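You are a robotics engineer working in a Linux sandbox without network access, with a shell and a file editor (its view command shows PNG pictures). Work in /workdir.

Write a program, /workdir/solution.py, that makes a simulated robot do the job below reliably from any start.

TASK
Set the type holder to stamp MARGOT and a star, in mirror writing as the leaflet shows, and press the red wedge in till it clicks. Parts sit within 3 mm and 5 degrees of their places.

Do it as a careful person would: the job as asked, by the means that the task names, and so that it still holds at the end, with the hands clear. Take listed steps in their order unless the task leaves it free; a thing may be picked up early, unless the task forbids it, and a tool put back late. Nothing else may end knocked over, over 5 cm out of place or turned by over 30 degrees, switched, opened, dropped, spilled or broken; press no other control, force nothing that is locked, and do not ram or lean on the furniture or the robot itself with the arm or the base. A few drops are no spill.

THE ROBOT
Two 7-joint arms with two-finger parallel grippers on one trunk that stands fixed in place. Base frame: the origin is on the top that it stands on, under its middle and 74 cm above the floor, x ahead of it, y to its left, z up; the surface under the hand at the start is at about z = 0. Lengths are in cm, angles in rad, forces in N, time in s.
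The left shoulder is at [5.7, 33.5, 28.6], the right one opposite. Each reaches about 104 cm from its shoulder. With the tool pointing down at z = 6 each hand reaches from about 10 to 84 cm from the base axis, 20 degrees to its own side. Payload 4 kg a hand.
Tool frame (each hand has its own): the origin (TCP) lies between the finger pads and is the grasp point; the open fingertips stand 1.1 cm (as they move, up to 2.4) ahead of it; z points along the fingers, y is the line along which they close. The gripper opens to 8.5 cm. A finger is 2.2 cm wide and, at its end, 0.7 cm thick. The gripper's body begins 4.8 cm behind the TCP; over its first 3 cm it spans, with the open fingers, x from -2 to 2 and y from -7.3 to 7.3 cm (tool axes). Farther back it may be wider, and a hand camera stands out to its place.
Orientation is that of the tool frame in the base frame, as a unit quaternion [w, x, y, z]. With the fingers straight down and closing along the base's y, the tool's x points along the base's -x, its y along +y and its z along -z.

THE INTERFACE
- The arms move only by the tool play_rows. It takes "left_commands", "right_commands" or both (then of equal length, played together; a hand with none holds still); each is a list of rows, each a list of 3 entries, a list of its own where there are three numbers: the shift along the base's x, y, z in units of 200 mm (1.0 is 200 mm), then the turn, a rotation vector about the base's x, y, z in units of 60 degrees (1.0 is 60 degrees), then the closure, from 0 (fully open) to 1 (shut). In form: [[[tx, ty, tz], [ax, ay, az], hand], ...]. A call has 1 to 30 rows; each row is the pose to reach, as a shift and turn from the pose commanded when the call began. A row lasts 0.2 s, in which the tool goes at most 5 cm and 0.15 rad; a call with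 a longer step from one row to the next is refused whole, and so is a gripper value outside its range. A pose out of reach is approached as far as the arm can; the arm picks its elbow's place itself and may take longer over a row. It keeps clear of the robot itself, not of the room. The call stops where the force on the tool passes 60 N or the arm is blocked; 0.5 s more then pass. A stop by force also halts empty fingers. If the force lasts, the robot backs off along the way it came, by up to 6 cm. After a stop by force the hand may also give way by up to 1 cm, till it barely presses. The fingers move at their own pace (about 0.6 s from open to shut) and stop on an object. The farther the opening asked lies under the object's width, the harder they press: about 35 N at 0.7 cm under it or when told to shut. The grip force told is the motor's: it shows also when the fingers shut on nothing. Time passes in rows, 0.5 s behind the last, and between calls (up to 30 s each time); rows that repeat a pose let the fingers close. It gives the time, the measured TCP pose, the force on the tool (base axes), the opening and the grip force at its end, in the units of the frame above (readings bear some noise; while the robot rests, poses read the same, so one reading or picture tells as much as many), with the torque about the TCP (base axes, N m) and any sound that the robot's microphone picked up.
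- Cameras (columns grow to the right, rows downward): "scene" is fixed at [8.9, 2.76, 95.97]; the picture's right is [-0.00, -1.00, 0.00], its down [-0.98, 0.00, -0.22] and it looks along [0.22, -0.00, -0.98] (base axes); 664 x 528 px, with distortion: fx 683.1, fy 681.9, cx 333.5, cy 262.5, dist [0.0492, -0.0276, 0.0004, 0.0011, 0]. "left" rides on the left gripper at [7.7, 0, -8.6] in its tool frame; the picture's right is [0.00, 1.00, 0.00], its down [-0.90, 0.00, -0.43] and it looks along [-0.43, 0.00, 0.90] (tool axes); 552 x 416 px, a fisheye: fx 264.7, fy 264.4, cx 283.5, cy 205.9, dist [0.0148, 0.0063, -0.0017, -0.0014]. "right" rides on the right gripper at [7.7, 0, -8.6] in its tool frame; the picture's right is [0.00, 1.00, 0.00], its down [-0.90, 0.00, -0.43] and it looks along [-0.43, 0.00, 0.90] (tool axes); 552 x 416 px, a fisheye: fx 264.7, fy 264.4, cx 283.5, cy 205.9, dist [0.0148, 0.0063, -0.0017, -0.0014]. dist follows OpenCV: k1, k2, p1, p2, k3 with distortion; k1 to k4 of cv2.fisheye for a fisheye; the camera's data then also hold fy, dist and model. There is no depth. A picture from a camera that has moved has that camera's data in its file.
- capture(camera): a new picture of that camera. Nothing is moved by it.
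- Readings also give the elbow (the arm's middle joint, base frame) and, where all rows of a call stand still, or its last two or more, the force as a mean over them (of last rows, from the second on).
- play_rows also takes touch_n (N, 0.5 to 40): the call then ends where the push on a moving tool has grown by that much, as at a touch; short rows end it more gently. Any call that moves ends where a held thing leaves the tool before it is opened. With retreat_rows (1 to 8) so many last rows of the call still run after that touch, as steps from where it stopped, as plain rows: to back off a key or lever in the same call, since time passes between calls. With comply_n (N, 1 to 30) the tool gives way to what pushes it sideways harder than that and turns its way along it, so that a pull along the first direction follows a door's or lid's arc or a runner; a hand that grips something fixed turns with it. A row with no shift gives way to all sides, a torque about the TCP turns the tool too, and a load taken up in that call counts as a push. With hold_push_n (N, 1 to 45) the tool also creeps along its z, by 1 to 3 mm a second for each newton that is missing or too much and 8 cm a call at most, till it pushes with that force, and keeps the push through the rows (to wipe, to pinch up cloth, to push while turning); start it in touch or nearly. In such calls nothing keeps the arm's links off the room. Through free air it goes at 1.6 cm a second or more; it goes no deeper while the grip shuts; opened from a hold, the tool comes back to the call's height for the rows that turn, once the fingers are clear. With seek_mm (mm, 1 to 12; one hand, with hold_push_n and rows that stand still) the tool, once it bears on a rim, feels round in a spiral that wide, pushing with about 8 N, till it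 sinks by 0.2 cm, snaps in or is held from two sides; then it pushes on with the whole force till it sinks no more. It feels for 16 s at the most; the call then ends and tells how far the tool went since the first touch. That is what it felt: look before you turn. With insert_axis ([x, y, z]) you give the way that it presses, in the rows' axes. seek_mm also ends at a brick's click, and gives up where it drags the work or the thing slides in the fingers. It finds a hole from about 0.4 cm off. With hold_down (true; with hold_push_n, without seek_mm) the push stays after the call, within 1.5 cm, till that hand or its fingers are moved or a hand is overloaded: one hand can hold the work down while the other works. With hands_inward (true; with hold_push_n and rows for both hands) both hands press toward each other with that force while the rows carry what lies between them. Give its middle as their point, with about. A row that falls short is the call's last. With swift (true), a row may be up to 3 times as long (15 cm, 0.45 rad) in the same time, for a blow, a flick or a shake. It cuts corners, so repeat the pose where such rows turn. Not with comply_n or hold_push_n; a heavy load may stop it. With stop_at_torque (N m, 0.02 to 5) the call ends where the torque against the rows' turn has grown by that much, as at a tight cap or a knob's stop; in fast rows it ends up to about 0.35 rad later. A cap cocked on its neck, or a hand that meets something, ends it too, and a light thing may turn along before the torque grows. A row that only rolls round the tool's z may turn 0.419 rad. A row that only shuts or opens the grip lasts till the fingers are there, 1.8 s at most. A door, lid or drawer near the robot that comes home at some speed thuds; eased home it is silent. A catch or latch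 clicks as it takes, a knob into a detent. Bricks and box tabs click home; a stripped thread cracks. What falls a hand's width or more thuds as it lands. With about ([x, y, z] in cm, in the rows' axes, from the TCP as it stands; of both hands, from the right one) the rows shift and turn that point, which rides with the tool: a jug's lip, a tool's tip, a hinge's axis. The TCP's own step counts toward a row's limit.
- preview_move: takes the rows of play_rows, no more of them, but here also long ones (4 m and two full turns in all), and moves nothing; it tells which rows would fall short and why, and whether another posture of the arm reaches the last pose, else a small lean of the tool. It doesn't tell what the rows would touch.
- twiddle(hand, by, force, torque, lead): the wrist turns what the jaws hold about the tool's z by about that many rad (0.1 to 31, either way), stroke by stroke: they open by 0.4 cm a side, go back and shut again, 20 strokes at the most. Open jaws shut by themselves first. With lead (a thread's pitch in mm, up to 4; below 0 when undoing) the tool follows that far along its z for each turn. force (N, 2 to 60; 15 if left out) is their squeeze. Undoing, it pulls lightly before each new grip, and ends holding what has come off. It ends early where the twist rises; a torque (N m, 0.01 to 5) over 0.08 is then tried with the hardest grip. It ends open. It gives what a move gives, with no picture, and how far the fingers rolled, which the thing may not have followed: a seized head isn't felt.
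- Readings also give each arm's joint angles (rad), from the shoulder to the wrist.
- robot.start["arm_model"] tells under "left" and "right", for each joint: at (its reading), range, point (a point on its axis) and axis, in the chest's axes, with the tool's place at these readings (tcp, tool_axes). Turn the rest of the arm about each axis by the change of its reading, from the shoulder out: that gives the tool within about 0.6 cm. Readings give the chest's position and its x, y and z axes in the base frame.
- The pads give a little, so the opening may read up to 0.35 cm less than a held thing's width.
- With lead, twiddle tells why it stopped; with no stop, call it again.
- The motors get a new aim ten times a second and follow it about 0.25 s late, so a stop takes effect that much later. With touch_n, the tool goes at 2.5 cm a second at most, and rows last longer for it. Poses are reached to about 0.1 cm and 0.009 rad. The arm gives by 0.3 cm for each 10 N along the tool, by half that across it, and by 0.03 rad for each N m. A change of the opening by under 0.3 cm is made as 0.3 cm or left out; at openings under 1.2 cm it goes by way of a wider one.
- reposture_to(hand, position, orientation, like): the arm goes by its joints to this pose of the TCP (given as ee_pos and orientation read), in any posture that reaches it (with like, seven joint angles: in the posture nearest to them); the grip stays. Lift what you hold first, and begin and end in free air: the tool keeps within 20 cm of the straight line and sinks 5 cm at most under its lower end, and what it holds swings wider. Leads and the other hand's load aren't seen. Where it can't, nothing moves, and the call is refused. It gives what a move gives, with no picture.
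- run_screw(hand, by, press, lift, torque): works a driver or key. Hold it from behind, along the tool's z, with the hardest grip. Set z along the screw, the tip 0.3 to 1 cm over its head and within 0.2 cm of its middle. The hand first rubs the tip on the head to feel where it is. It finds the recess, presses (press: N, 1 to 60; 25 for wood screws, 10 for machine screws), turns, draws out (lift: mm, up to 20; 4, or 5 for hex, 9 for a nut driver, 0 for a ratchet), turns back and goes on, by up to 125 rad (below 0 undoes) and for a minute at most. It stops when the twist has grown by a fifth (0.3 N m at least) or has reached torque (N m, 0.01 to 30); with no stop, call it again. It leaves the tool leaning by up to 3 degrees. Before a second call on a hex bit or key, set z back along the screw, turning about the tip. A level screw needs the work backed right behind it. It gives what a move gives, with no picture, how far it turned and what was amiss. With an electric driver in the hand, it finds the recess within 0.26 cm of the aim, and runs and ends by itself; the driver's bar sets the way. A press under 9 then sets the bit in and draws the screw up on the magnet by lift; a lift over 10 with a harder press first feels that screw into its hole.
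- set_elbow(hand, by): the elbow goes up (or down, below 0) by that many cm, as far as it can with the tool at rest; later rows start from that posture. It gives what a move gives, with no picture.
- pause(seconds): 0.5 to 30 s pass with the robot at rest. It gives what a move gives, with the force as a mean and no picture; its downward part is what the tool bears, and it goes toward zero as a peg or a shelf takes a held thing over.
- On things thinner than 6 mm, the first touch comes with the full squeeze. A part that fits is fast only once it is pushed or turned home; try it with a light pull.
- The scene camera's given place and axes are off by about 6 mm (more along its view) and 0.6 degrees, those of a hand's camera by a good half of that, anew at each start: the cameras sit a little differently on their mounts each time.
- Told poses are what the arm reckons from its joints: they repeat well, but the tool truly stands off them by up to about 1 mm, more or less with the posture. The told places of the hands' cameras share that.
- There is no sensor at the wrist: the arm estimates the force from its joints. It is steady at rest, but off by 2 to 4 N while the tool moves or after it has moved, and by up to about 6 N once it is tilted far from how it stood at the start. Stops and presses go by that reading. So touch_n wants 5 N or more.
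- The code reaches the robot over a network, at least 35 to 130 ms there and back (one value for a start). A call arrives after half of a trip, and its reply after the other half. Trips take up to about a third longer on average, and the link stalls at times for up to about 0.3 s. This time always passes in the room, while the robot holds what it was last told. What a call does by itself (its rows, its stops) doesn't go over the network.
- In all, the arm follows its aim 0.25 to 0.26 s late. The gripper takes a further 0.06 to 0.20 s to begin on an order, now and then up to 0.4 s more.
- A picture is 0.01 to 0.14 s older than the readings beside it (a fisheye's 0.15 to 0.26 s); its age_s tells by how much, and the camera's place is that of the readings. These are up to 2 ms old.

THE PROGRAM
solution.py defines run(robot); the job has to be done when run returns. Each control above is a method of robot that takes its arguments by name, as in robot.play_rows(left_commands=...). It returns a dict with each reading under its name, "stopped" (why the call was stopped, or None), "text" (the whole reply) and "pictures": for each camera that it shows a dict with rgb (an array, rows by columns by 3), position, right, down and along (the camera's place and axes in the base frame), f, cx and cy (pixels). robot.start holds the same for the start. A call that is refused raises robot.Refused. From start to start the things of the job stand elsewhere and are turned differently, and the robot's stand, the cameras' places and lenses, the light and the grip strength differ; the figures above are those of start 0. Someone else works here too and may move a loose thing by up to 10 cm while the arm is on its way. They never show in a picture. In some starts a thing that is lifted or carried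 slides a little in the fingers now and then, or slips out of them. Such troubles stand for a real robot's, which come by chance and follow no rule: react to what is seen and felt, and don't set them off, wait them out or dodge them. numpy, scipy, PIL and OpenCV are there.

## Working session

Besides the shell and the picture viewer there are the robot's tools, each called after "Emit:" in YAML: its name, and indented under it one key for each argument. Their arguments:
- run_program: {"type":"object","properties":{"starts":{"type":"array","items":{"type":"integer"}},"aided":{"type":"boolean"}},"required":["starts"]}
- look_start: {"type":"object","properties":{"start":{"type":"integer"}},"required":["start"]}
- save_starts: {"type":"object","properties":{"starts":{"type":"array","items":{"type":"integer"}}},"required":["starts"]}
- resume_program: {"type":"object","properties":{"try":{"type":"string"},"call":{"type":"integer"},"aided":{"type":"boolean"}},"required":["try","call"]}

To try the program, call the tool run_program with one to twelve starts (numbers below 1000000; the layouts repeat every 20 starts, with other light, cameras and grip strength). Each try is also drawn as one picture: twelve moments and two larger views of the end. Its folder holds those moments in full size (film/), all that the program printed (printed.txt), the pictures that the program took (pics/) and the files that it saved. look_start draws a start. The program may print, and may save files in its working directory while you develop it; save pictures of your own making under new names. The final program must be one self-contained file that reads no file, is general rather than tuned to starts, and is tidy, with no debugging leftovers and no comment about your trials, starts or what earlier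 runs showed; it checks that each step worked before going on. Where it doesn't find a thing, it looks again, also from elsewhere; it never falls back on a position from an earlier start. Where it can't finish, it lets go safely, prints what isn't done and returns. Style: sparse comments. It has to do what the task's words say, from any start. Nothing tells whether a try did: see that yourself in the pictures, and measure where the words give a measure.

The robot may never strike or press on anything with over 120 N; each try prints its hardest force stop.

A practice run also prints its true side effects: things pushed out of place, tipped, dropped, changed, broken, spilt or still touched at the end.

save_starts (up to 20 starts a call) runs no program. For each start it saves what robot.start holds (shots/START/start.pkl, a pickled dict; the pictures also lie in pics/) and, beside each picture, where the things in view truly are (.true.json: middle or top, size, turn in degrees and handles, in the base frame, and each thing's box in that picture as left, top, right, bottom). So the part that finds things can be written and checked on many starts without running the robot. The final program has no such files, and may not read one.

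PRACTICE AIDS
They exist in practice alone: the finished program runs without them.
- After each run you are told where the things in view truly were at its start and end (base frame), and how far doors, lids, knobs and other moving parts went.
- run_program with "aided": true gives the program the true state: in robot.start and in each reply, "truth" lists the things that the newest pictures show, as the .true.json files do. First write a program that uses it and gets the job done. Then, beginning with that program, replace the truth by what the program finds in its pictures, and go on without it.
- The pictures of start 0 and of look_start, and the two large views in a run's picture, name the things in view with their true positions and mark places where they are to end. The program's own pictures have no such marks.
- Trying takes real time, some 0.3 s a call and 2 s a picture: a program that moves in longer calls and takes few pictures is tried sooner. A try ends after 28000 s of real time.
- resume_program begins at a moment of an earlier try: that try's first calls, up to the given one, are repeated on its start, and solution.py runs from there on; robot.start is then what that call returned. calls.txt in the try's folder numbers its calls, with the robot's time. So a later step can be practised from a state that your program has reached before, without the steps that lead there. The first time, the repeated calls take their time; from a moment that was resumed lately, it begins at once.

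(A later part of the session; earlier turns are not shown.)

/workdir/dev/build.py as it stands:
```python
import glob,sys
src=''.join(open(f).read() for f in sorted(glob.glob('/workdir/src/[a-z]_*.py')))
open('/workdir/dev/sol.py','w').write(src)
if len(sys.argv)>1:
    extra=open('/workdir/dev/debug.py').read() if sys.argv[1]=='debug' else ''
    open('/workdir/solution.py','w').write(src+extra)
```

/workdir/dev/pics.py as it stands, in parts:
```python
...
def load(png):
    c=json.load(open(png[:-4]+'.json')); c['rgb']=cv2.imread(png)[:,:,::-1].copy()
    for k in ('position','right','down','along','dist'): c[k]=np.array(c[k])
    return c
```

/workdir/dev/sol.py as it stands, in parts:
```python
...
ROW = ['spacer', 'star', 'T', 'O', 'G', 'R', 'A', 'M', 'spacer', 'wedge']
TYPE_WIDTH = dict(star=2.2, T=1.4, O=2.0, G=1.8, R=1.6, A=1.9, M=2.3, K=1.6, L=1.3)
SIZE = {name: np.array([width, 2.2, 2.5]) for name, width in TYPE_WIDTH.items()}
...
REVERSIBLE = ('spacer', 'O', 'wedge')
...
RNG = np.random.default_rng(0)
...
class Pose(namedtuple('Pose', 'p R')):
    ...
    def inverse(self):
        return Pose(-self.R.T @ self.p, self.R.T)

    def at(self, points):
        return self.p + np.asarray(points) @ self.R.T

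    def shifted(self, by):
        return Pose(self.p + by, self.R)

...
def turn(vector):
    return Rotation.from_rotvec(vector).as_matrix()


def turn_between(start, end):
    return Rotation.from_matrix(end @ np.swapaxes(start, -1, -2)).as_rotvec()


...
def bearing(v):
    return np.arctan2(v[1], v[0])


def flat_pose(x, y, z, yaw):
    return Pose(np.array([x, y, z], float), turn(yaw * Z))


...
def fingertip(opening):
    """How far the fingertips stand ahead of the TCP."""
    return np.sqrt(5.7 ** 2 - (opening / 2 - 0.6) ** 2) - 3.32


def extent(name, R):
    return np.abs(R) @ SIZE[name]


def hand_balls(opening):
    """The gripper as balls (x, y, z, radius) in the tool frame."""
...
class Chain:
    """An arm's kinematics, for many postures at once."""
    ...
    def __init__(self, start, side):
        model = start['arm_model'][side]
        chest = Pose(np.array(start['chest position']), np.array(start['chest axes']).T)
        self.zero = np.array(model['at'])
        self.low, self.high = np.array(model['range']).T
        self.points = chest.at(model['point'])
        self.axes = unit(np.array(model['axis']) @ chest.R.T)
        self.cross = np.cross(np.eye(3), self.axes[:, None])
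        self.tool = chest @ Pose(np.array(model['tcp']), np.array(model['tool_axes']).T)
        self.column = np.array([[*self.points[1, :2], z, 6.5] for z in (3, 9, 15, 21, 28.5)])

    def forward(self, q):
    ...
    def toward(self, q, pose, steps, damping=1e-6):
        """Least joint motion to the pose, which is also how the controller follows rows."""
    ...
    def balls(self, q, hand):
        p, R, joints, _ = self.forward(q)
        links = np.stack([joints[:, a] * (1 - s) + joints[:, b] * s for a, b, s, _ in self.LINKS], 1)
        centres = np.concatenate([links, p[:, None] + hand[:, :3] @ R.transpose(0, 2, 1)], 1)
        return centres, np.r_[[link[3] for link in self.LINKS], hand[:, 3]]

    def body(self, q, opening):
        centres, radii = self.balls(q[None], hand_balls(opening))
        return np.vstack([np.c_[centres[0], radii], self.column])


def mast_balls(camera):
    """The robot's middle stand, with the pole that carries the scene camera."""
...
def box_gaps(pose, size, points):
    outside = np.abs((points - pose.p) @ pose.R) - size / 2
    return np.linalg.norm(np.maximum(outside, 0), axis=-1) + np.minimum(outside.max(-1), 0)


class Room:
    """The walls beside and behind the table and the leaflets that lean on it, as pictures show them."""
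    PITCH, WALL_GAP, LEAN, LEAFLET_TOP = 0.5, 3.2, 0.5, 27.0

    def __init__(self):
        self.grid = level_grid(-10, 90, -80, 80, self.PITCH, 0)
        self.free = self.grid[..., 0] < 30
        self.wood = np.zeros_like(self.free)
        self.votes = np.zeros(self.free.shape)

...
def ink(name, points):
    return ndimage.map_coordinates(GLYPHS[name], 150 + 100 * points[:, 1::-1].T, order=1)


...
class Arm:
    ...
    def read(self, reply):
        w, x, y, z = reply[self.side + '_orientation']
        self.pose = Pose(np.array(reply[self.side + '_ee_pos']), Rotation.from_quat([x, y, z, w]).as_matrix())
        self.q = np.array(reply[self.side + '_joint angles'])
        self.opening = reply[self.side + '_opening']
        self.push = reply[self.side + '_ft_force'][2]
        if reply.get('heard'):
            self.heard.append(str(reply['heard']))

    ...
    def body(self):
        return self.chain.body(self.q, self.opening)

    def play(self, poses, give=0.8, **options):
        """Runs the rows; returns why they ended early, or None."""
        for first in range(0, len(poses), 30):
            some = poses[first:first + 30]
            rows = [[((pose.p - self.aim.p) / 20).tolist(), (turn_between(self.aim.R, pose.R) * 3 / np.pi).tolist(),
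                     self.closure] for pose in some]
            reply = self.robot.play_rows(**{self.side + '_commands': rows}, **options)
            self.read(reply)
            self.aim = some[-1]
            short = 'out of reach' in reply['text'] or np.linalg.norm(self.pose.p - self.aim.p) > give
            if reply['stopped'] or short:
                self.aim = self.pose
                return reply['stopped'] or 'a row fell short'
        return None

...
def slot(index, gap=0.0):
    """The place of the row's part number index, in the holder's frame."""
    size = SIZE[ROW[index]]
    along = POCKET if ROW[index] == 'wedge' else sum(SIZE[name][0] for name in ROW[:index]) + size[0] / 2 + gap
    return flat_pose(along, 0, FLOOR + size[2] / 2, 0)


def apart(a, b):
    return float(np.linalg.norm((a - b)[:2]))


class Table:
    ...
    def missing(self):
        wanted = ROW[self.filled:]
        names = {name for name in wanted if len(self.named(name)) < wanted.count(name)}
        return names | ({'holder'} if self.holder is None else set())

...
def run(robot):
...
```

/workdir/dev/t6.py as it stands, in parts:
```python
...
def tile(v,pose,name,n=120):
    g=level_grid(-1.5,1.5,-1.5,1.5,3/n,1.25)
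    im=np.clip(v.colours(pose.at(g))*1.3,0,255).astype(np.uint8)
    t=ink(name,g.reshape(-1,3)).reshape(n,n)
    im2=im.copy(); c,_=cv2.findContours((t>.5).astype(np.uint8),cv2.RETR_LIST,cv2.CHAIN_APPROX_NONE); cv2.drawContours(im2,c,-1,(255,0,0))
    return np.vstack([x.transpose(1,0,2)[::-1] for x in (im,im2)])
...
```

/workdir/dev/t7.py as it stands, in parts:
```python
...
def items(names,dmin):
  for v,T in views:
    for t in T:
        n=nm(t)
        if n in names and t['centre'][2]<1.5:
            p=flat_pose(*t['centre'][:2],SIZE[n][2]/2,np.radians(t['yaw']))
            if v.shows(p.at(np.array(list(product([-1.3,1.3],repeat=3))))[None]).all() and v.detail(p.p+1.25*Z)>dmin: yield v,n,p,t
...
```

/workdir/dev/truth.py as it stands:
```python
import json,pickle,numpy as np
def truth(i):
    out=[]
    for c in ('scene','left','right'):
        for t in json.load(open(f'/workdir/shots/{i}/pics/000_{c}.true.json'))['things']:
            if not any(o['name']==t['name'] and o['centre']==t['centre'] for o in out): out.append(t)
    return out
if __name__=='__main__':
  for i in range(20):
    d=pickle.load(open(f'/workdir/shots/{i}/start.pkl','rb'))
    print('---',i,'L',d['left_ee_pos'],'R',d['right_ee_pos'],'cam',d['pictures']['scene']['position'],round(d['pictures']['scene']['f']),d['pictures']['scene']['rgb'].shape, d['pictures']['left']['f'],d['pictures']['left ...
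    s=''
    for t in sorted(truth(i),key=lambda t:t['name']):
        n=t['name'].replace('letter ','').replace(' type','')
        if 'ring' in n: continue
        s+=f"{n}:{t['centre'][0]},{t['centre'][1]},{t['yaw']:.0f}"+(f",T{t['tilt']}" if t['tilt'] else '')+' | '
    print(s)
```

View /workdir/dev/a.png

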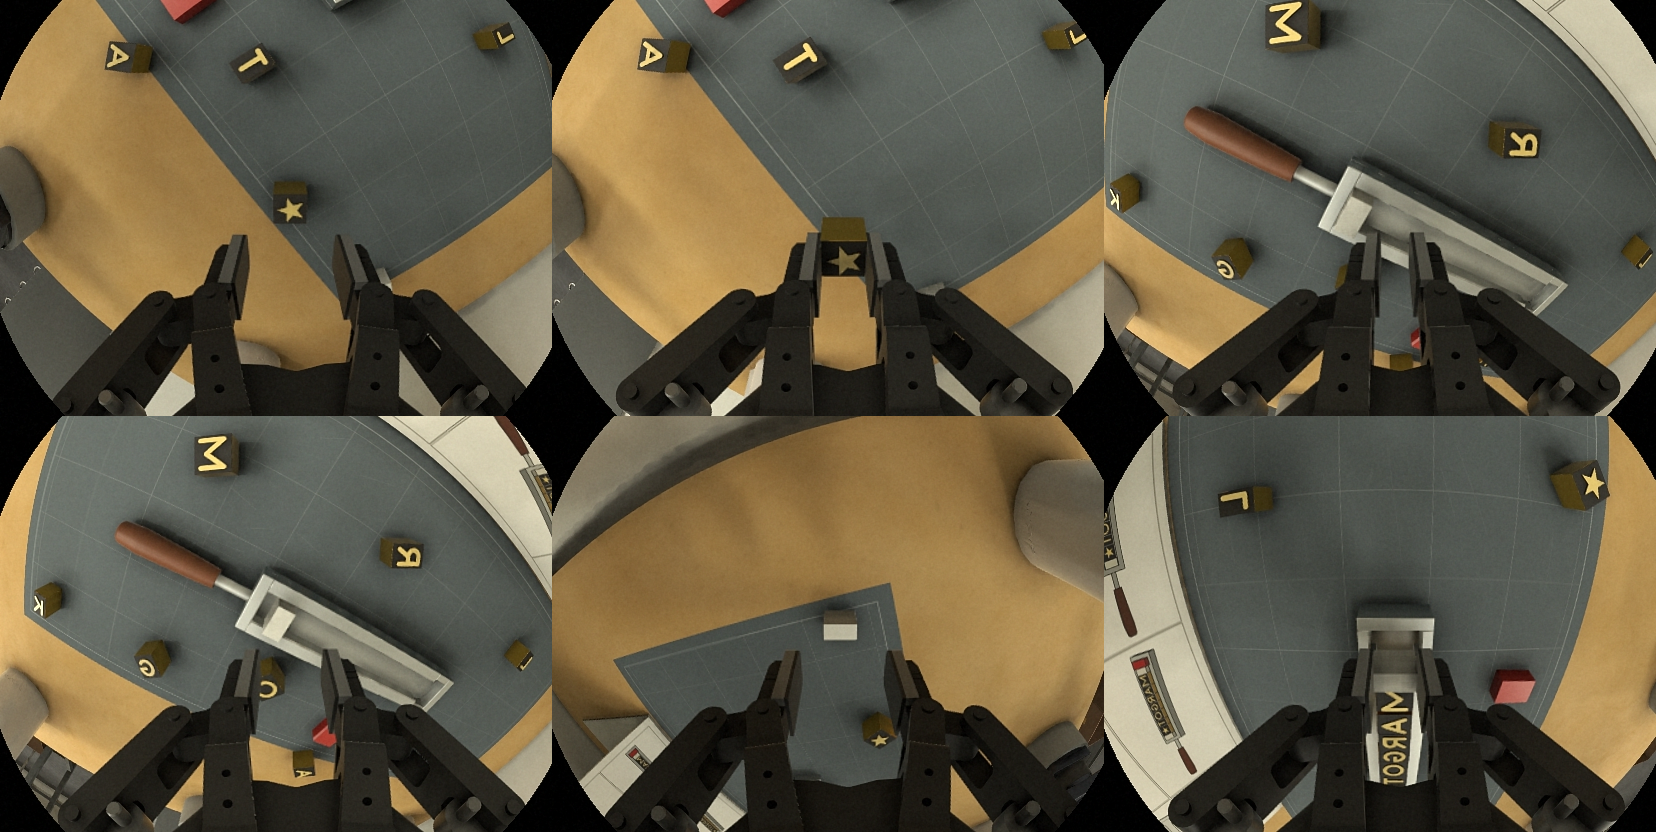

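```bash
cd /workdir/dev; cat > mock.py <<'E'
"""kinematic mock with a crude renderer"""
import sys,pickle,time,copy,os
os.environ['OMP_NUM_THREADS']='1'; os.environ['OPENBLAS_NUM_THREADS']='1'
import sol
from sol import *
from truth import truth
cv2.setNumThreads(1)
def nm(t):
    n=t['name'].replace('letter ','').replace(' type','').replace('blank ','').replace('locking ','').replace('type ','')
    return n.upper() if len(n)==1 else n
def box(size,c=(0,0,0)):
    N=np.vstack([np.eye(3),-np.eye(3)]); return N,np.tile(np.array(size)/2,2)+N@np.array(c,float)
class Refused(Exception): pass
class Mock:
    Refused=Refused
    def __init__(s,i,seed=0,slip=0.0,push=0.0,shuffle=False,save=None):
        s.rng=np.random.default_rng(seed*100+i); s.slip,s.pushp,s.save=slip,push,save
        st=pickle.load(open(f'/workdir/shots/{i}/start.pkl','rb')); T=truth(i); s.st=st
        s.chain={a:Chain(st,a) for a in ('left','right')}; s.q={a:np.array(st[a+'_joint angles']) for a in s.chain}
        s.open={a:8.53 for a in s.chain}; s.held={a:None for a in s.chain}
        s.aim={a:s.pose(a) for a in s.chain}; s.clock=0; s.calls=0; s.pics=0; s.events=[]; s.snapped=False; s.heard=''
        s.mount={a:np.r_[s.rng.normal(0,.2,3),s.rng.normal(0,.0035,3)] for a in s.chain}
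        s.parts=[]
        for t in T:
            n=nm(t); c=t['centre']; y=np.radians(t['yaw'])
            if n=='holder': s.holder=flat_pose(c[0],c[1],0,y)@Pose(-3.35*X,np.eye(3))
            elif 'leaflet' in n: s.leaf=flat_pose(c[0],c[1],0,y+np.pi/2)
            elif n=='wedge': s.parts.append([n,Pose(np.array([c[0],c[1],.7]),turn(y*Z)@turn(-np.pi/2*Y))])
            elif n in SIZE: s.parts.append([n,flat_pose(c[0],c[1],SIZE[n][2]/2,y)])
            if n=='L': s.off=np.array([c[0]-43,c[1]+15.5,0])
        if shuffle:
            for p in s.parts:
                if p[0] not in 'KL': s.shove(p,14)
        s.mast=mast_balls(np.array(st['pictures']['scene']['position']))
        s.rays={}
        for a in s.chain:
            c=st['pictures'][a]; h,w=c['rgb'].shape[:2]; u,v=np.meshgrid((np.arange(w)-c['cx'])/c['f'],(np.arange(h)-c['cy'])/c['fy'])
            r=np.hypot(u,v)+1e-9; t=r.copy(); k=c['dist']
            for _ in range(12): t=r/(1+t**2*(k[0]+t**2*(k[1]+t**2*(k[2]+t**2*k[3]))))
            s.rays[a]=np.float32(np.stack([np.sin(t)*u/r,np.sin(t)*v/r,np.cos(t)],-1))
        s.camt={a:s.pose(a).inverse()@Pose(st['pictures'][a]['position'],np.stack([st['pictures'][a][k] for k in ('right','down','along')],1)) for a in s.chain}
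        s.start=s.reply(); s.start.update({k:st[k] for k in ('arm_model','chest position','chest axes')})
        s.start['pictures']={'scene':st['pictures']['scene'],**{a:s.render(a) for a in s.chain}}
    def shove(s,p,far):
        for _ in range(200):
            a=s.rng.uniform(0,6.28); n=p[1].p+s.rng.uniform(.3,1)*far*np.array([np.cos(a),np.sin(a),0]); h=s.holder.inverse().at(n)
            if min(apart(n,o[1].p) for o in s.parts if o is not p)>4.5 and not(-14<h[0]<21 and abs(h[1])<5) and 8<n[0]<46+s.off[0] and -36<n[1]-s.off[1]<36 and min(np.hypot(n[0]-5.7,abs(n[1])-33.5)-12,np.hypot(*n[:2])-10)>0:
                p[1]=Pose(n,turn(s.rng.uniform(-.5,.5)*Z)@p[1].R); return
    def pose(s,a):
        p,R,_,_=s.chain[a].forward(s.q[a][None]); return Pose(p[0],R[0])
    def reply(s,stopped=None,text=''):
        r=dict(stopped=stopped,text=text,clock=s.clock,pictures={})
        for a in s.chain:
            P=s.pose(a); x,y,z,w=Rotation.from_matrix(P.R).as_quat()
            r.update({a+'_ee_pos':P.p.round(2).tolist(),a+'_orientation':[w,x,y,z],a+'_joint angles':s.q[a].round(3).tolist(),a+'_opening':s.open[a],a+'_ft_force':[0,0,getattr(s,'force',0)],a+'_finger_force':30*(s.held[a] is not None)})
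        if s.heard: r['heard']=s.heard; s.heard=''
        return r
    def render(s,a):
        told=s.pose(a)@s.camt[a]; cam=told@Pose(s.mount[a][:3],turn(s.mount[a][3:]))
        D=(s.rays[a].reshape(-1,3)@cam.R.T.astype(np.float32)); depth=np.where(D[:,2]<-1e-3,-cam.p[2]/np.minimum(D[:,2],-1e-3),1e4)
        G=cam.p+D*depth[:,None]-s.off; rgb=np.tile(np.float32([120,118,110]),(len(D),1))
        rgb[(G[:,1]>-42.3)&(G[:,0]<74)&(G[:,0]+s.off[0]>-8)&(G[:,1]<90)]=(185,145,80)
        rgb[(G[:,0]>21)&(G[:,0]<50)&(((G[:,1]>-30)&(G[:,1]<32))|((G[:,1]>39)&(G[:,1]<70)))]=(85,95,90)
        def draw(P,poly,top,side,radius,name=None,centre=(0,0,0)):
            c=P.at(centre)-cam.p; dist=np.linalg.norm(c)
            idx=np.flatnonzero(D@np.float32(c/dist)>np.sqrt(max(1-(radius/dist)**2,0))) if dist>radius else np.arange(len(D))
            N,d=poly; o=P.inverse().at(cam.p); L=D[idx]@P.R; den=L@N.T; t=(d-N@o)/np.where(np.abs(den)<1e-9,1e-9,den)
            tin=np.where(den<0,t,-1e9); k=tin.argmax(1); tin=tin.max(1); hit=(tin<np.where(den>=0,t,1e9).min(1))&(tin>0)&(tin<depth[idx])
            idx,k,tin,L=idx[hit],k[hit],tin[hit],L[hit]; W=N@P.R.T; up=np.clip(W[k,2],0,1)[:,None]
            col=np.array(side)*(1+.15*W[k,:1]+.1*W[k,1:2])*(1-up)+np.array(top)*up
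            if name in TYPE_WIDTH:
                f=k==2; Q=o+L[f]*((1.25-o[2])/L[f,2])[:,None]; g=np.clip((ink(name,Q)-.5)*5+.5,0,1)[:,None]
                col[f]=(np.array([50,48,40])*(1-g)+np.array([240,215,130])*g)*(.5+.5*up[f])
            depth[idx]=tin; rgb[idx]=col
        draw(s.leaf,(np.array([[-.894,0,.447],Y,-Y,X,-Z,Z]),np.array([8.6,21,21,9.6,0,26.5])),(190,188,170),(190,188,170),40)
        for size,c,top in [((18.8,4.2,.8),(8.6,0,.4),(150,155,140))]+[((18.8,.95,2),(8.6,y,1),(195,200,185)) for y in (-1.625,1.625)]+[((.8,4.2,2),(x,0,1),(195,200,185)) for x in (-.4,17.6)]+[((2.5,.8,.8),(-2,0,1.1),(160,160,150))]:
            draw(s.holder,box(size,c),top,(105,110,105),np.linalg.norm(size)/2+.1,centre=c)
        draw(s.holder,box((8,1.8,1.8),(-7.3,0,1)),(140,78,50),(100,52,34),4.5,centre=(-7.3,0,1))
        for n,P in s.parts:
            if n in TYPE_WIDTH: draw(P,box(SIZE[n]-[0,0,.13],(0,0,-.065)),(150,125,55),(72,62,26),2.2,n)
            elif n=='spacer': draw(P,box(SIZE[n]),(190,190,170),(95,92,80),2)
            else:
                N,d=box(SIZE[n]); draw(P,(np.vstack([N,[[.7071,0,-.7071],[-.7071,0,-.7071]]]),np.r_[d,1.6*.7071,1.6*.7071]),(200,75,70),(110,28,22),2.2)
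        H=s.pose(a); o=s.open[a]/2; tip=fingertip(s.open[a])
        for g in (-1,1):
            c=(0,g*(o+.05),tip-1.9); draw(H,box((2.2,.1,3.8),c),(45,43,40),(40,38,35),2.4,centre=c)
            c=(0,g*(o+.365),tip-1.9); draw(H,box((2.2,.53,3.8),c),(75,72,65),(75,72,65),2.4,centre=c)
            c=(0,g*(o+.7),tip-1.9); draw(H,box((2.2,.14,3.8),c),(30,30,30),(30,30,30),2.4,centre=c)
            c=(0,g*(o+1.3),tip-4.8); draw(H,box((2.2,2,2.2),c),(35,33,30),(35,33,30),2.2,centre=c)
        c=(0,0,-7); draw(H,box((4,13,4),c),(35,33,30),(35,33,30),8,centre=c)
        im=cv2.GaussianBlur(rgb.reshape(s.rays[a].shape),(0,0),.7)+s.rng.normal(0,2.5,s.rays[a].shape)
        c=dict(s.st['pictures'][a]); c.update(rgb=np.uint8(np.clip(im,0,255)),position=told.p,right=told.R[:,0],down=told.R[:,1],along=told.R[:,2])
        if s.save: cv2.imwrite(f'{s.save}/{s.pics:03d}.png',c['rgb'][:,:,::-1])
        s.pics+=1
        return c
    def capture(s,camera):
        s.calls+=1; s.clock+=.1; r=s.reply(); r['pictures']={camera:s.render(camera)}; return r
    def event(s,e):
        if not s.events or s.events[-1][1].split(':')[0]!=e.split(':')[0]: s.events.append((s.calls,e)); print(f'   [mock {s.calls}]',e)
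    def ground(s,n,P):
        h=s.holder.inverse()@P; e=extent(n,h.R)/2
        if -.8-e[0]<h.p[0]<18+e[0] and abs(h.p[1])<2.1+e[1]:
            side=1.43 if n=='wedge' else 1.17
            if abs(h.p[1])+e[1]>side+.015 or h.p[0]-e[0]<-.15 or h.p[0]+e[0]>17.2+.2: return 2.0
            for m,Q in s.parts:
                g=s.holder.inverse().at(Q.p)
                if Q is not P and abs(g[1])<1 and abs(g[0]-h.p[0])<e[0]+SIZE[m][0]/2-.25: return g[2]+SIZE[m][2]/2
            return .8+.15*(n=='wedge' and not s.snapped)
        return 0
    def settle(s,p):
        n,P=p; k=np.abs(P.R[2]).argmax(); v=P.R[:,k]*np.sign(P.R[2,k]); R=turn(np.cross(v,Z))@P.R
        p[1]=Pose(P.p,R); p[1]=Pose(np.r_[P.p[:2],s.ground(n,p[1])+extent(n,R)[2]/2],R)
    def check(s,a):
        c,r=s.chain[a].balls(s.q[a][None],hand_balls(s.open[a])); c=c[0]; o='left' if a=='right' else 'right'
        if (c[:,1]-r).min()<-45.5+s.off[1]: s.event('HIT wall')
        L=s.leaf.inverse().at(c)
        g=np.maximum(np.maximum(-.894*L[:,0]+.447*L[:,2]-8.6,np.abs(L[:,1])-21),L[:,2]-26.5)-r
        if g.min()<0: s.event(f'HIT leaflet: {g.min():.1f} ball {g.argmin()}')
        B=np.vstack([s.chain[o].body(s.q[o],s.open[o]),s.mast]); g=np.linalg.norm(c[:,None]-B[:,:3],axis=-1)-r[:,None]-B[:,3]
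        if g.min()<0: s.event(f'HIT robot: {g.min():.1f}')
        if (c[:,2]-r).min()<-.02: s.event('HIT table')
        for p in s.parts:
            if s.held[a] is None or s.held[a][0] is not p:
                g=box_gaps(p[1],SIZE[p[0]],c)-r
                if g.min()<-.1: s.event(f'HIT {p[0]}: {g.min():.2f} ball {g.argmin()}')
    def carry(s,a):
        if s.held[a]: s.held[a][0][1]=s.pose(a)@s.held[a][1]
    def jaws(s,a,closure):
        want=8.55*(1-closure); H=s.pose(a)
        if s.held[a]:
            if want>s.open[a]+.1: s.settle(s.held[a][0]); s.held[a]=None; s.open[a]=want
            return
        for p in s.parts:
            L=H.inverse()@p[1]; e=extent(p[0],L.R)/2
            if abs(L.p[0])<1.1+e[0]-.2 and abs(L.p[1])<s.open[a]/2 and L.p[2]-e[2]<fingertip(2*e[1])-.2 and want<2*e[1]:
                k=np.abs(L.R[1]).argmax(); v=L.R[:,k]*np.sign(L.R[1,k]); R=turn(np.cross(v,Y))@L.R
                s.held[a]=[p,Pose(L.p*[1,0,1],R)]; s.open[a]=extent(p[0],R)[1]-.02; s.carry(a); s.fate=s.rng.integers(4,25) if s.rng.random()<s.slip else -1; return
        s.open[a]=want
    def drop(s,a):
        p=s.held[a][0]; s.held[a]=None; s.open[a]-=.8
        R=p[1].R
        if s.rng.random()<.5: R=Rotation.random(random_state=s.rng).as_matrix()
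        p[1]=Pose(p[1].p+s.rng.normal(0,1.2,3)*[1,1,0],R); s.settle(p); s.settle(p); s.event(f'slip: {p[0]} at {p[1].p.round(1)} up {p[1].R[2].round(1)}')
    def play_rows(s,left_commands=None,right_commands=None,touch_n=None,**k):
        a='left' if left_commands else 'right'; rows=left_commands or right_commands; s.calls+=1; s.clock+=.6; base=s.aim[a]; s.force=0
        if len(rows)>30: raise Refused('too many')
        poses=[Pose(base.p+20*np.array(r[0]),turn(np.array(r[1])*np.pi/3)@base.R) for r in rows]
        for u,v in zip([base]+poses,poses):
            if np.linalg.norm(u.p-v.p)>5.001 or np.linalg.norm(turn_between(u.R,v.R))>.1501: raise Refused('step too long')
        if len(rows)>6 and not s.held[a] and not touch_n and s.rng.random()<s.pushp:
            loose=[p for p in s.parts if p[1].p[2]<1.3 and p[0] not in 'KL']
            if loose: p=loose[s.rng.integers(len(loose))]; s.shove(p,10); s.event(f'moved: {p[0]} to {p[1].p.round(1)}')
        for P,r in zip(poses,rows):
            s.clock+=.2; s.aim[a]=P
            if s.held[a]:
                p,L=s.held[a]; s.fate-=1
                if s.fate==0 and p[1].p[2]>4.5: s.drop(a); s.aim[a]=s.pose(a); return s.reply('the held thing left the tool')
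                p[1]=P@L; pen=s.ground(*p)-(p[1].p[2]-extent(p[0],p[1].R)[2]/2)
                if pen>0:
                    if p[0]=='wedge' and pen>1.0 and not s.snapped and s.ground(*p)<1: s.snapped=True; s.heard='snap'; pen-=.15
                    P=P.shifted(pen*Z); s.force=20*pen
            q,e=s.chain[a].toward(s.q[a][None],P,4)
            if e[0]>1e-3 or np.any(q[0]<s.chain[a].low) or np.any(q[0]>s.chain[a].high):
                s.event('SHORT'); s.carry(a); s.aim[a]=s.pose(a); return s.reply(None,'out of reach')
            s.q[a]=q[0]; s.carry(a); s.jaws(a,r[2]); s.check(a)
            if touch_n and s.force>touch_n*.3: s.aim[a]=s.pose(a); return s.reply('the force on the tool changed by as much as was asked')
        return s.reply()
    def reposture_to(s,hand,position,orientation,like):
        a=hand; s.calls+=1; Q=np.linspace(s.q[a],like,40); s.clock+=1+np.abs(Q[-1]-Q[0]).max()/.34; s.reposes=getattr(s,'reposes',0)+1
        for q in Q: s.q[a]=q; s.carry(a); s.check(a)
        s.aim[a]=s.pose(a); return s.reply()
    def verdict(s):
        used=[]; bad=[]
        for i,n in enumerate(ROW):
            want=s.holder@slot(i); p=min((p for p in s.parts if p[0]==n),key=lambda p:apart(p[1].p,want.p)); L=want.inverse()@p[1]
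            if np.linalg.norm(L.p)>.3 or L.R[2,2]<.99 or (abs(L.R[0,0]) if n in REVERSIBLE else L.R[0,0])<.995: bad.append((n,L.p.round(2),L.R.diagonal().round(2)))
        return bad,s.snapped
if __name__=='__main__':
    import argparse,traceback
    ap=argparse.ArgumentParser(); ap.add_argument('starts',type=int,nargs='+'); ap.add_argument('--seed',type=int,default=0); ap.add_argument('--slip',type=float,default=0); ap.add_argument('--push',type=float,default=0); ap.add_argument('--shuffle',action='store_true'); ap.add_argument('--save'); ap.add_argument('-v',action='store_true')
    A=ap.parse_args()
    if A.save: os.makedirs(A.save,exist_ok=True)
    if A.v:
        def trace(cls,name):
            f=getattr(cls,name)
            def g(self,*a,**k):
                t=time.time(); print(f'  > {name}',*[x.side if isinstance(x,Arm) else x.name if isinstance(x,Thing) else x for x in a if isinstance(x,(Arm,Thing,int,str,bool))],f'call {m.calls} pic {m.pics}')
                return f(self,*a,**k)
            setattr(cls,name,g)
        for n in 'look_from calibrate inspect study park choose grab put_down insert lower_into free_hand'.split():
            if hasattr(Job,n): trace(Job,n)
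    for i in A.starts:
        t=time.time(); m=Mock(i,A.seed,A.slip,A.push,A.shuffle,A.save); sol.RNG.bit_generator.state=np.random.default_rng(0).bit_generator.state
        print('=== start',i)
        try: run(m)
        except Exception: traceback.print_exc()
        bad,sn=m.verdict()
        print('RESULT',i,'OK' if not bad and sn else f'FAIL {bad[:2]} {sn}',f'clock {m.clock:.0f} calls {m.calls} pics {m.pics} reposes {getattr(m,"reposes",0)} cpu {time.time()-t:.0f}','hits',sum('HIT' in e[1] for e in m.events),flush=True)
E
python3 build.py; timeout 500 python3 mock.py 0 -v --save /tmp/m0 2>&1 | tail -80
```

```text
=== start 0
  > look_from 34 call 0 pic 2
  > park right call 0 pic 2
  > choose spacer 0 call 3 pic 3
  > calibrate left call 3 pic 3
  > look_from 27 call 3 pic 3
  > look_from 24 call 5 pic 4
  > choose spacer 0 call 7 pic 5
  > inspect left spacer call 8 pic 5
  > grab left spacer call 9 pic 6
  > insert left 0 call 13 pic 6
  > lower_into left call 15 pic 7
  > choose star 1 call 22 pic 8
  > inspect left star call 23 pic 8
  > choose star 1 call 24 pic 9
  > inspect left star call 25 pic 9
  > grab left star call 26 pic 10
  > insert left 1 call 30 pic 10
  > lower_into left call 32 pic 11
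  > choose T 2 call 39 pic 12
  > inspect left T call 40 pic 12
  > grab left T call 41 pic 13
  > insert left 2 call 45 pic 13
  > lower_into left call 47 pic 14
  > choose O 3 call 54 pic 15
  > inspect left O call 55 pic 15
  > grab left O call 56 pic 16
  > insert left 3 call 60 pic 16
  > lower_into left call 62 pic 17
  > choose G 4 call 69 pic 18
  > inspect left G call 70 pic 18
  > grab left G call 71 pic 19
  > insert left 4 call 75 pic 19
  > lower_into left call 77 pic 20
  > choose R 5 call 84 pic 21
  > inspect left R call 85 pic 21
  > grab left R call 86 pic 22
  > insert left 5 call 90 pic 22
  > lower_into left call 92 pic 23
  > choose A 6 call 99 pic 24
  > inspect left A call 100 pic 24
  > grab left A call 101 pic 25
  > insert left 6 call 105 pic 25
  > lower_into left call 107 pic 26
  > choose M 7 call 114 pic 27
  > inspect left M call 115 pic 27
  > grab left M call 116 pic 28
  > insert left 7 call 120 pic 28
  > lower_into left call 122 pic 29
  > choose spacer 8 call 129 pic 30
  > inspect left spacer call 130 pic 30
  > grab left spacer call 131 pic 31
  > insert left 8 call 135 pic 31
  > lower_into left call 137 pic 32
  > study wedge call 144 pic 33
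  > inspect left wedge call 146 pic 33
  > choose wedge 9 call 147 pic 34
  > inspect left wedge call 149 pic 34
  > grab left wedge call 150 pic 35
  > put_down left wedge call 154 pic 35
  > study wedge call 159 pic 35
  > inspect left wedge call 160 pic 35
  > choose wedge 9 call 161 pic 36
  > inspect left wedge call 162 pic 36
  > grab left wedge call 163 pic 37
  > insert left 9 call 167 pic 37
  > lower_into left call 169 pic 38
The row is set and the wedge has clicked.
  > park left call 178 pic 39
RESULT 0 OK clock 272 calls 180 pics 39 reposes 0 cpu 30 hits 0
```

```bash
cd /workdir/dev; cat > debug.py <<'E'


import pickle as _pickle, time as _time, traceback as _tb
np.set_printoptions(precision=2, suppress=True, linewidth=200)
_plain_run = run


def _nm(t):
    n = t['name'].replace('letter ', '').replace(' type', '').replace('blank ', '').replace('locking ', '').replace('type ', '')
    return n.upper() if len(n) == 1 else n


class _Spy:
    def __init__(s, robot):
        s.robot, s.start, s.Refused, s.log, s.n, s.pic = robot, robot.start, robot.Refused, [], 0, 0
        s.truth, s.clock = robot.start.get('truth') or [], 0
        s.keep('start', {}, robot.start)

    def keep(s, name, k, r):
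        r = dict(r)
        r['pictures'] = {c: dict(p, rgb=cv2.imencode('.png', p['rgb'])[1]) for c, p in (r.get('pictures') or {}).items()}
        s.log.append((name, k, r))

    def __getattr__(s, name):
        def call(**k):
            s.n += 1
            try:
                r = getattr(s.robot, name)(**k)
            except s.Refused as e:
                print(f'      [{s.n}] REFUSED {name} {e}')
                s.log.append((name, k, str(e)))
                raise
            s.keep(name, k, r)
            s.clock = r.get('clock', s.clock)
            if name == 'capture':
                s.pic += 1
                s.truth = r.get('truth') or []
            a = k.get('hand') or ('left' if k.get('left_commands') else 'right')
            if name != 'capture' and (r['stopped'] and 'as was asked' not in r['stopped'] or r.get('heard') or 'out of reach' in r['text'] or name == 'reposture_to'):
                print(f'      [{s.n}] {name} {a} stop={r["stopped"]} heard={r.get("heard")} at {r[a + "_ee_pos"]} F {r[a + "_ft_force"]} open {r[a + "_opening"]}',
                      r['text'][:300] if 'out of reach' in r['text'] else '')
            return r
        return call


def _describe(x):
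    if isinstance(x, Arm): return x.side
    if isinstance(x, Thing): return f'{x.name}@{x.pose.p}/{np.degrees(bearing(x.pose.R[:, 0])):.0f}{"" if x.upright else " lying"} r{x.rating:.2f}'
    if isinstance(x, Pose): return f'{x.p}'
    if isinstance(x, tuple): return '(' + ' '.join(map(_describe, x)) + ')'
    if isinstance(x, float): return f'{x:.2f}'
    if isinstance(x, (int, str, bool, np.bool_)) or x is None or isinstance(x, np.ndarray) and x.size < 8: return str(x)
    return '.'


def _trace(spy):
    def wrap(name):
        f = getattr(Job, name)

        def g(self, *a, **k):
            n, t = spy.n, _time.process_time()
            try:
                r = f(self, *a, **k)
            except Trouble as e:
                print(f'  {spy.clock:.0f}s [{n}-{spy.n}] p{spy.pic} {name}', *map(_describe, a), '!!', e)
                raise
            extra = ''
            for x in a:
                if isinstance(x, Thing) and spy.truth and name in ('inspect', 'study'):
                    tr = min(spy.truth, key=lambda tr: apart(np.array(tr['centre']), x.pose.p))
                    extra += f' truth {_nm(tr)} d{x.pose.p - tr["centre"]} yaw {tr["yaw"]} tilt {tr["tilt"]}'
            if name in ('in_place', 'track_holder', 'check_row') and self.table.holder:
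                for tr in spy.truth:
                    if _nm(tr) == 'holder':
                        H = flat_pose(*tr['centre'][:2], 0, np.radians(tr['yaw'])) @ Pose(-3.35 * X, np.eye(3))
                        e = H.inverse() @ self.table.holder.pose
                        extra += f' holder err {e.p[:2]} {np.degrees(bearing(e.R[:, 0])):.1f}'
                        if name != 'track_holder':
                            row = sorted((tuple(H.inverse().at(u['centre']).round(2).tolist()), _nm(u), (u['yaw'] - tr['yaw'] + 180) % 360 - 180, u['tilt']) for u in spy.truth if _nm(u) in SIZE)
                            extra += ' ' + ' '.join(f'{n}{p}{y:.0f}/{ti}' for p, n, y, ti in [u for u in row if -1 < u[0][0] < 18 and abs(u[0][1]) < 2.5][-2:])
            if name == 'calibrate':
                extra += f' mount {a[0].mount[:3]} {np.degrees(a[0].mount[3:])}'
            if name in ('get_bearings', 'search'):
                extra += ' ' + ' '.join(t.name for t in self.table.things) + f' missing {self.table.missing()}'
            print(f'  {spy.clock:.0f}s [{n}-{spy.n}] p{spy.pic} {name}', *map(_describe, a), '->', _describe(r), extra,
                  f'cpu {_time.process_time() - t:.1f}' if _time.process_time() - t > 3 else '')
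            return r
        setattr(Job, name, g)
    for name in ('get_bearings search look_from calibrate inspect study park choose grab put_down track_holder measure_held lower_into '
                 'press in_place free_hand check_row').split():
        if hasattr(Job, name):
            wrap(name)


def run(robot):
    spy, t = _Spy(robot), _time.time()
    _trace(spy)
    try:
        _plain_run(spy)
    except Exception:
        print(_tb.format_exc())
    print(f'clock {spy.clock:.0f} calls {spy.n} pics {spy.pic} real {_time.time() - t:.0f}')
    _pickle.dump(spy.log, open('log.pkl', 'wb'))
E
python3 build.py debug; (python3 mock.py 1 2 3 4 5 6 7 8 9 10 > /tmp/ma.txt 2>&1 &) ; python3 mock.py 11 12 13 14 15 16 17 18 19 > /tmp/mb.txt 2>&1; sleep 45; cat /tmp/ma.txt /tmp/mb.txt
```

```text
=== start 1
wedge: there is no free way
wedge: there is no free way
wedge: there is no free way
wedge: there is no free way
wedge: there is no free way
wedge: there is no free way
wedge: there is no free way
wedge: there is no free way
wedge: there is no free way
wedge: there is no free way
Not done: wedge (the wedge could not be set: there is no free way).
RESULT 1 FAIL [('wedge', array([-28.1 ,  12.24,  -1.2 ]), array([0.  , 0.78, 0.  ]))] False clock 241 calls 157 pics 35 reposes 2 cpu 37 hits 0
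=== start 2
The row is set and the wedge has clicked.
RESULT 2 OK clock 293 calls 192 pics 40 reposes 2 cpu 31 hits 0
=== start 3
spacer: a row fell short
spacer: the spacer does not go into the holder
spacer: the spacer does not go into the holder
spacer: the spacer does not go into the holder
spacer: the spacer does not go into the holder
spacer: the spacer does not go into the holder
spacer: the spacer does not go into the holder
   [mock 345] HIT spacer: -0.11 ball 11
spacer: the spacer does not go into the holder
spacer: the spacer does not go into the holder
spacer: the spacer does not go into the holder
Not done: spacer, star, T, O, G, R, A, M, spacer, wedge (the spacer could not be set: the spacer does not go into the holder).
RESULT 3 FAIL [('spacer', array([-0.23,  0.01,  1.2 ]), array([-1., -1.,  1.])), ('star', array([-22.98,  -0.04,  -0.8 ]), array([-0.8, -0.8,  1. ]))] False clock 555 calls 452 pics 71 reposes 2 cpu 41 hits 1
=== start 4
wedge: there is no free way
wedge: there is no free way
wedge: there is no free way
wedge: there is no free way
wedge: there is no free way
wedge: there is no free way
wedge: there is no free way
wedge: there is no free way
wedge: there is no free way
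Not done: wedge (the wedge could not be set: there is no free way).
RESULT 4 FAIL [('wedge', array([-15.8 ,  19.36,  -1.2 ]), array([-0.  , -0.71,  0.  ]))] False clock 430 calls 231 pics 41 reposes 17 cpu 63 hits 0
=== start 5
A: there is no free way
A: there is no free way
A: there is no free way
A: there is no free way
A: there is no free way
A: there is no free way
A: there is no free way
A: there is no free way
A: there is no free way
Not done: A, M, spacer, wedge (the A could not be set: there is no free way).
RESULT 5 FAIL [('A', array([ 12. , -10. ,  -0.8]), array([-0.21, -0.21,  1.  ])), ('M', array([-35.4,  -0.3,  -0.8]), array([0.96, 0.96, 1.  ]))] False clock 178 calls 116 pics 25 reposes 2 cpu 45 hits 0
=== start 6
spacer: a row fell short
spacer: there is no free way
spacer: there is no free way
spacer: there is no free way
spacer: there is no free way
spacer: there is no free way
spacer: there is no free way
spacer: there is no free way
Not done: spacer, star, T, O, G, R, A, M, spacer, wedge (the spacer could not be set: there is no free way).
RESULT 6 FAIL [('spacer', array([-0.21,  0.  ,  1.2 ]), array([-1., -1.,  1.])), ('star', array([ -1.22, -22.4 ,  -0.8 ]), array([0.99, 0.99, 1.  ]))] False clock 122 calls 60 pics 12 reposes 6 cpu 28 hits 0
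=== start 7
The row is set and the wedge has clicked.
RESULT 7 OK clock 315 calls 203 pics 42 reposes 4 cpu 32 hits 0
=== start 8
wedge: there is no free way
wedge: there is no free way
wedge: there is no free way
wedge: there is no free way
wedge: there is no free way
wedge: there is no free way
wedge: there is no free way
wedge: there is no free way
wedge: there is no free way
wedge: there is no free way
Not done: wedge (the wedge could not be set: there is no free way).
RESULT 8 FAIL [('wedge', array([19.08, -8.65, -1.2 ]), array([0.  , 0.96, 0.  ]))] False clock 246 calls 160 pics 34 reposes 1 cpu 36 hits 0
=== start 9
The row is set and the wedge has clicked.
RESULT 9 OK clock 344 calls 208 pics 41 reposes 10 cpu 38 hits 0
=== start 10
The row is set and the wedge has clicked.
RESULT 10 FAIL [('T', array([22.84, -5.41, -0.8 ]), array([-0.21, -0.21,  1.  ]))] True clock 290 calls 186 pics 40 reposes 1 cpu 29 hits 0
=== start 11
The row is set and the wedge has clicked.
RESULT 11 OK clock 393 calls 253 pics 48 reposes 5 cpu 49 hits 0
=== start 12
The row is set and the wedge has clicked.
RESULT 12 OK clock 296 calls 191 pics 41 reposes 5 cpu 33 hits 0
=== start 13
The row is set and the wedge has clicked.
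RESULT 13 OK clock 301 calls 186 pics 40 reposes 3 cpu 32 hits 0
=== start 14
G: the G is out of reach
G: the G is out of reach
G: the G is out of reach
G: the G is out of reach
G: the G is out of reach
G: the G is out of reach
G: the G is out of reach
G: the G is out of reach
G: the G is out of reach
G: the G is out of reach
Not done: G, R, A, M, spacer, wedge (the G could not be set: the G is out of reach).
RESULT 14 FAIL [('G', array([ -5.95, -17.8 ,  -0.8 ]), array([-0.12, -0.12,  1.  ])), ('R', array([-34.45,   2.1 ,  -0.8 ]), array([0.29, 0.29, 1.  ]))] False clock 110 calls 71 pics 18 reposes 0 cpu 30 hits 0
=== start 15
Not done: spacer, star, T, O, G, R, A, M, spacer, wedge (there is no free way).
RESULT 15 FAIL [('spacer', array([-20.93,   1.81,  -0.8 ]), array([0.94, 0.94, 1.  ])), ('star', array([ 20.61, -16.78,  -0.8 ]), array([0.98, 0.98, 1.  ]))] False clock 6 calls 2 pics 2 reposes 1 cpu 6 hits 0
=== start 16
The row is set and the wedge has clicked.
RESULT 16 OK clock 377 calls 210 pics 42 reposes 13 cpu 38 hits 0
=== start 17
The row is set and the wedge has clicked.
RESULT 17 OK clock 364 calls 218 pics 43 reposes 6 cpu 38 hits 0
=== start 18
The row is set and the wedge has clicked.
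RESULT 18 OK clock 338 calls 203 pics 42 reposes 7 cpu 43 hits 0
=== start 19
spacer: there is no free way
spacer: there is no free way
spacer: a row fell short
spacer: the spacer does not go into the holder
spacer: the holder does not stay put
spacer: the holder does not stay put
spacer: the spacer does not go into the holder
spacer: the spacer does not go into the holder
spacer: the spacer does not go into the holder
spacer: the spacer does not go into the holder
Not done: spacer, star, T, O, G, R, A, M, spacer, wedge (the spacer could not be set: the spacer does not go into the holder).
RESULT 19 FAIL [('spacer', array([-0.25, -0.  ,  1.2 ]), array([1., 1., 1.])), ('star', array([ 27.53, -18.36,  -0.8 ]), array([0.84, 0.84, 1.  ]))] False clock 543 calls 429 pics 95 reposes 1 cpu 78 hits 0
```

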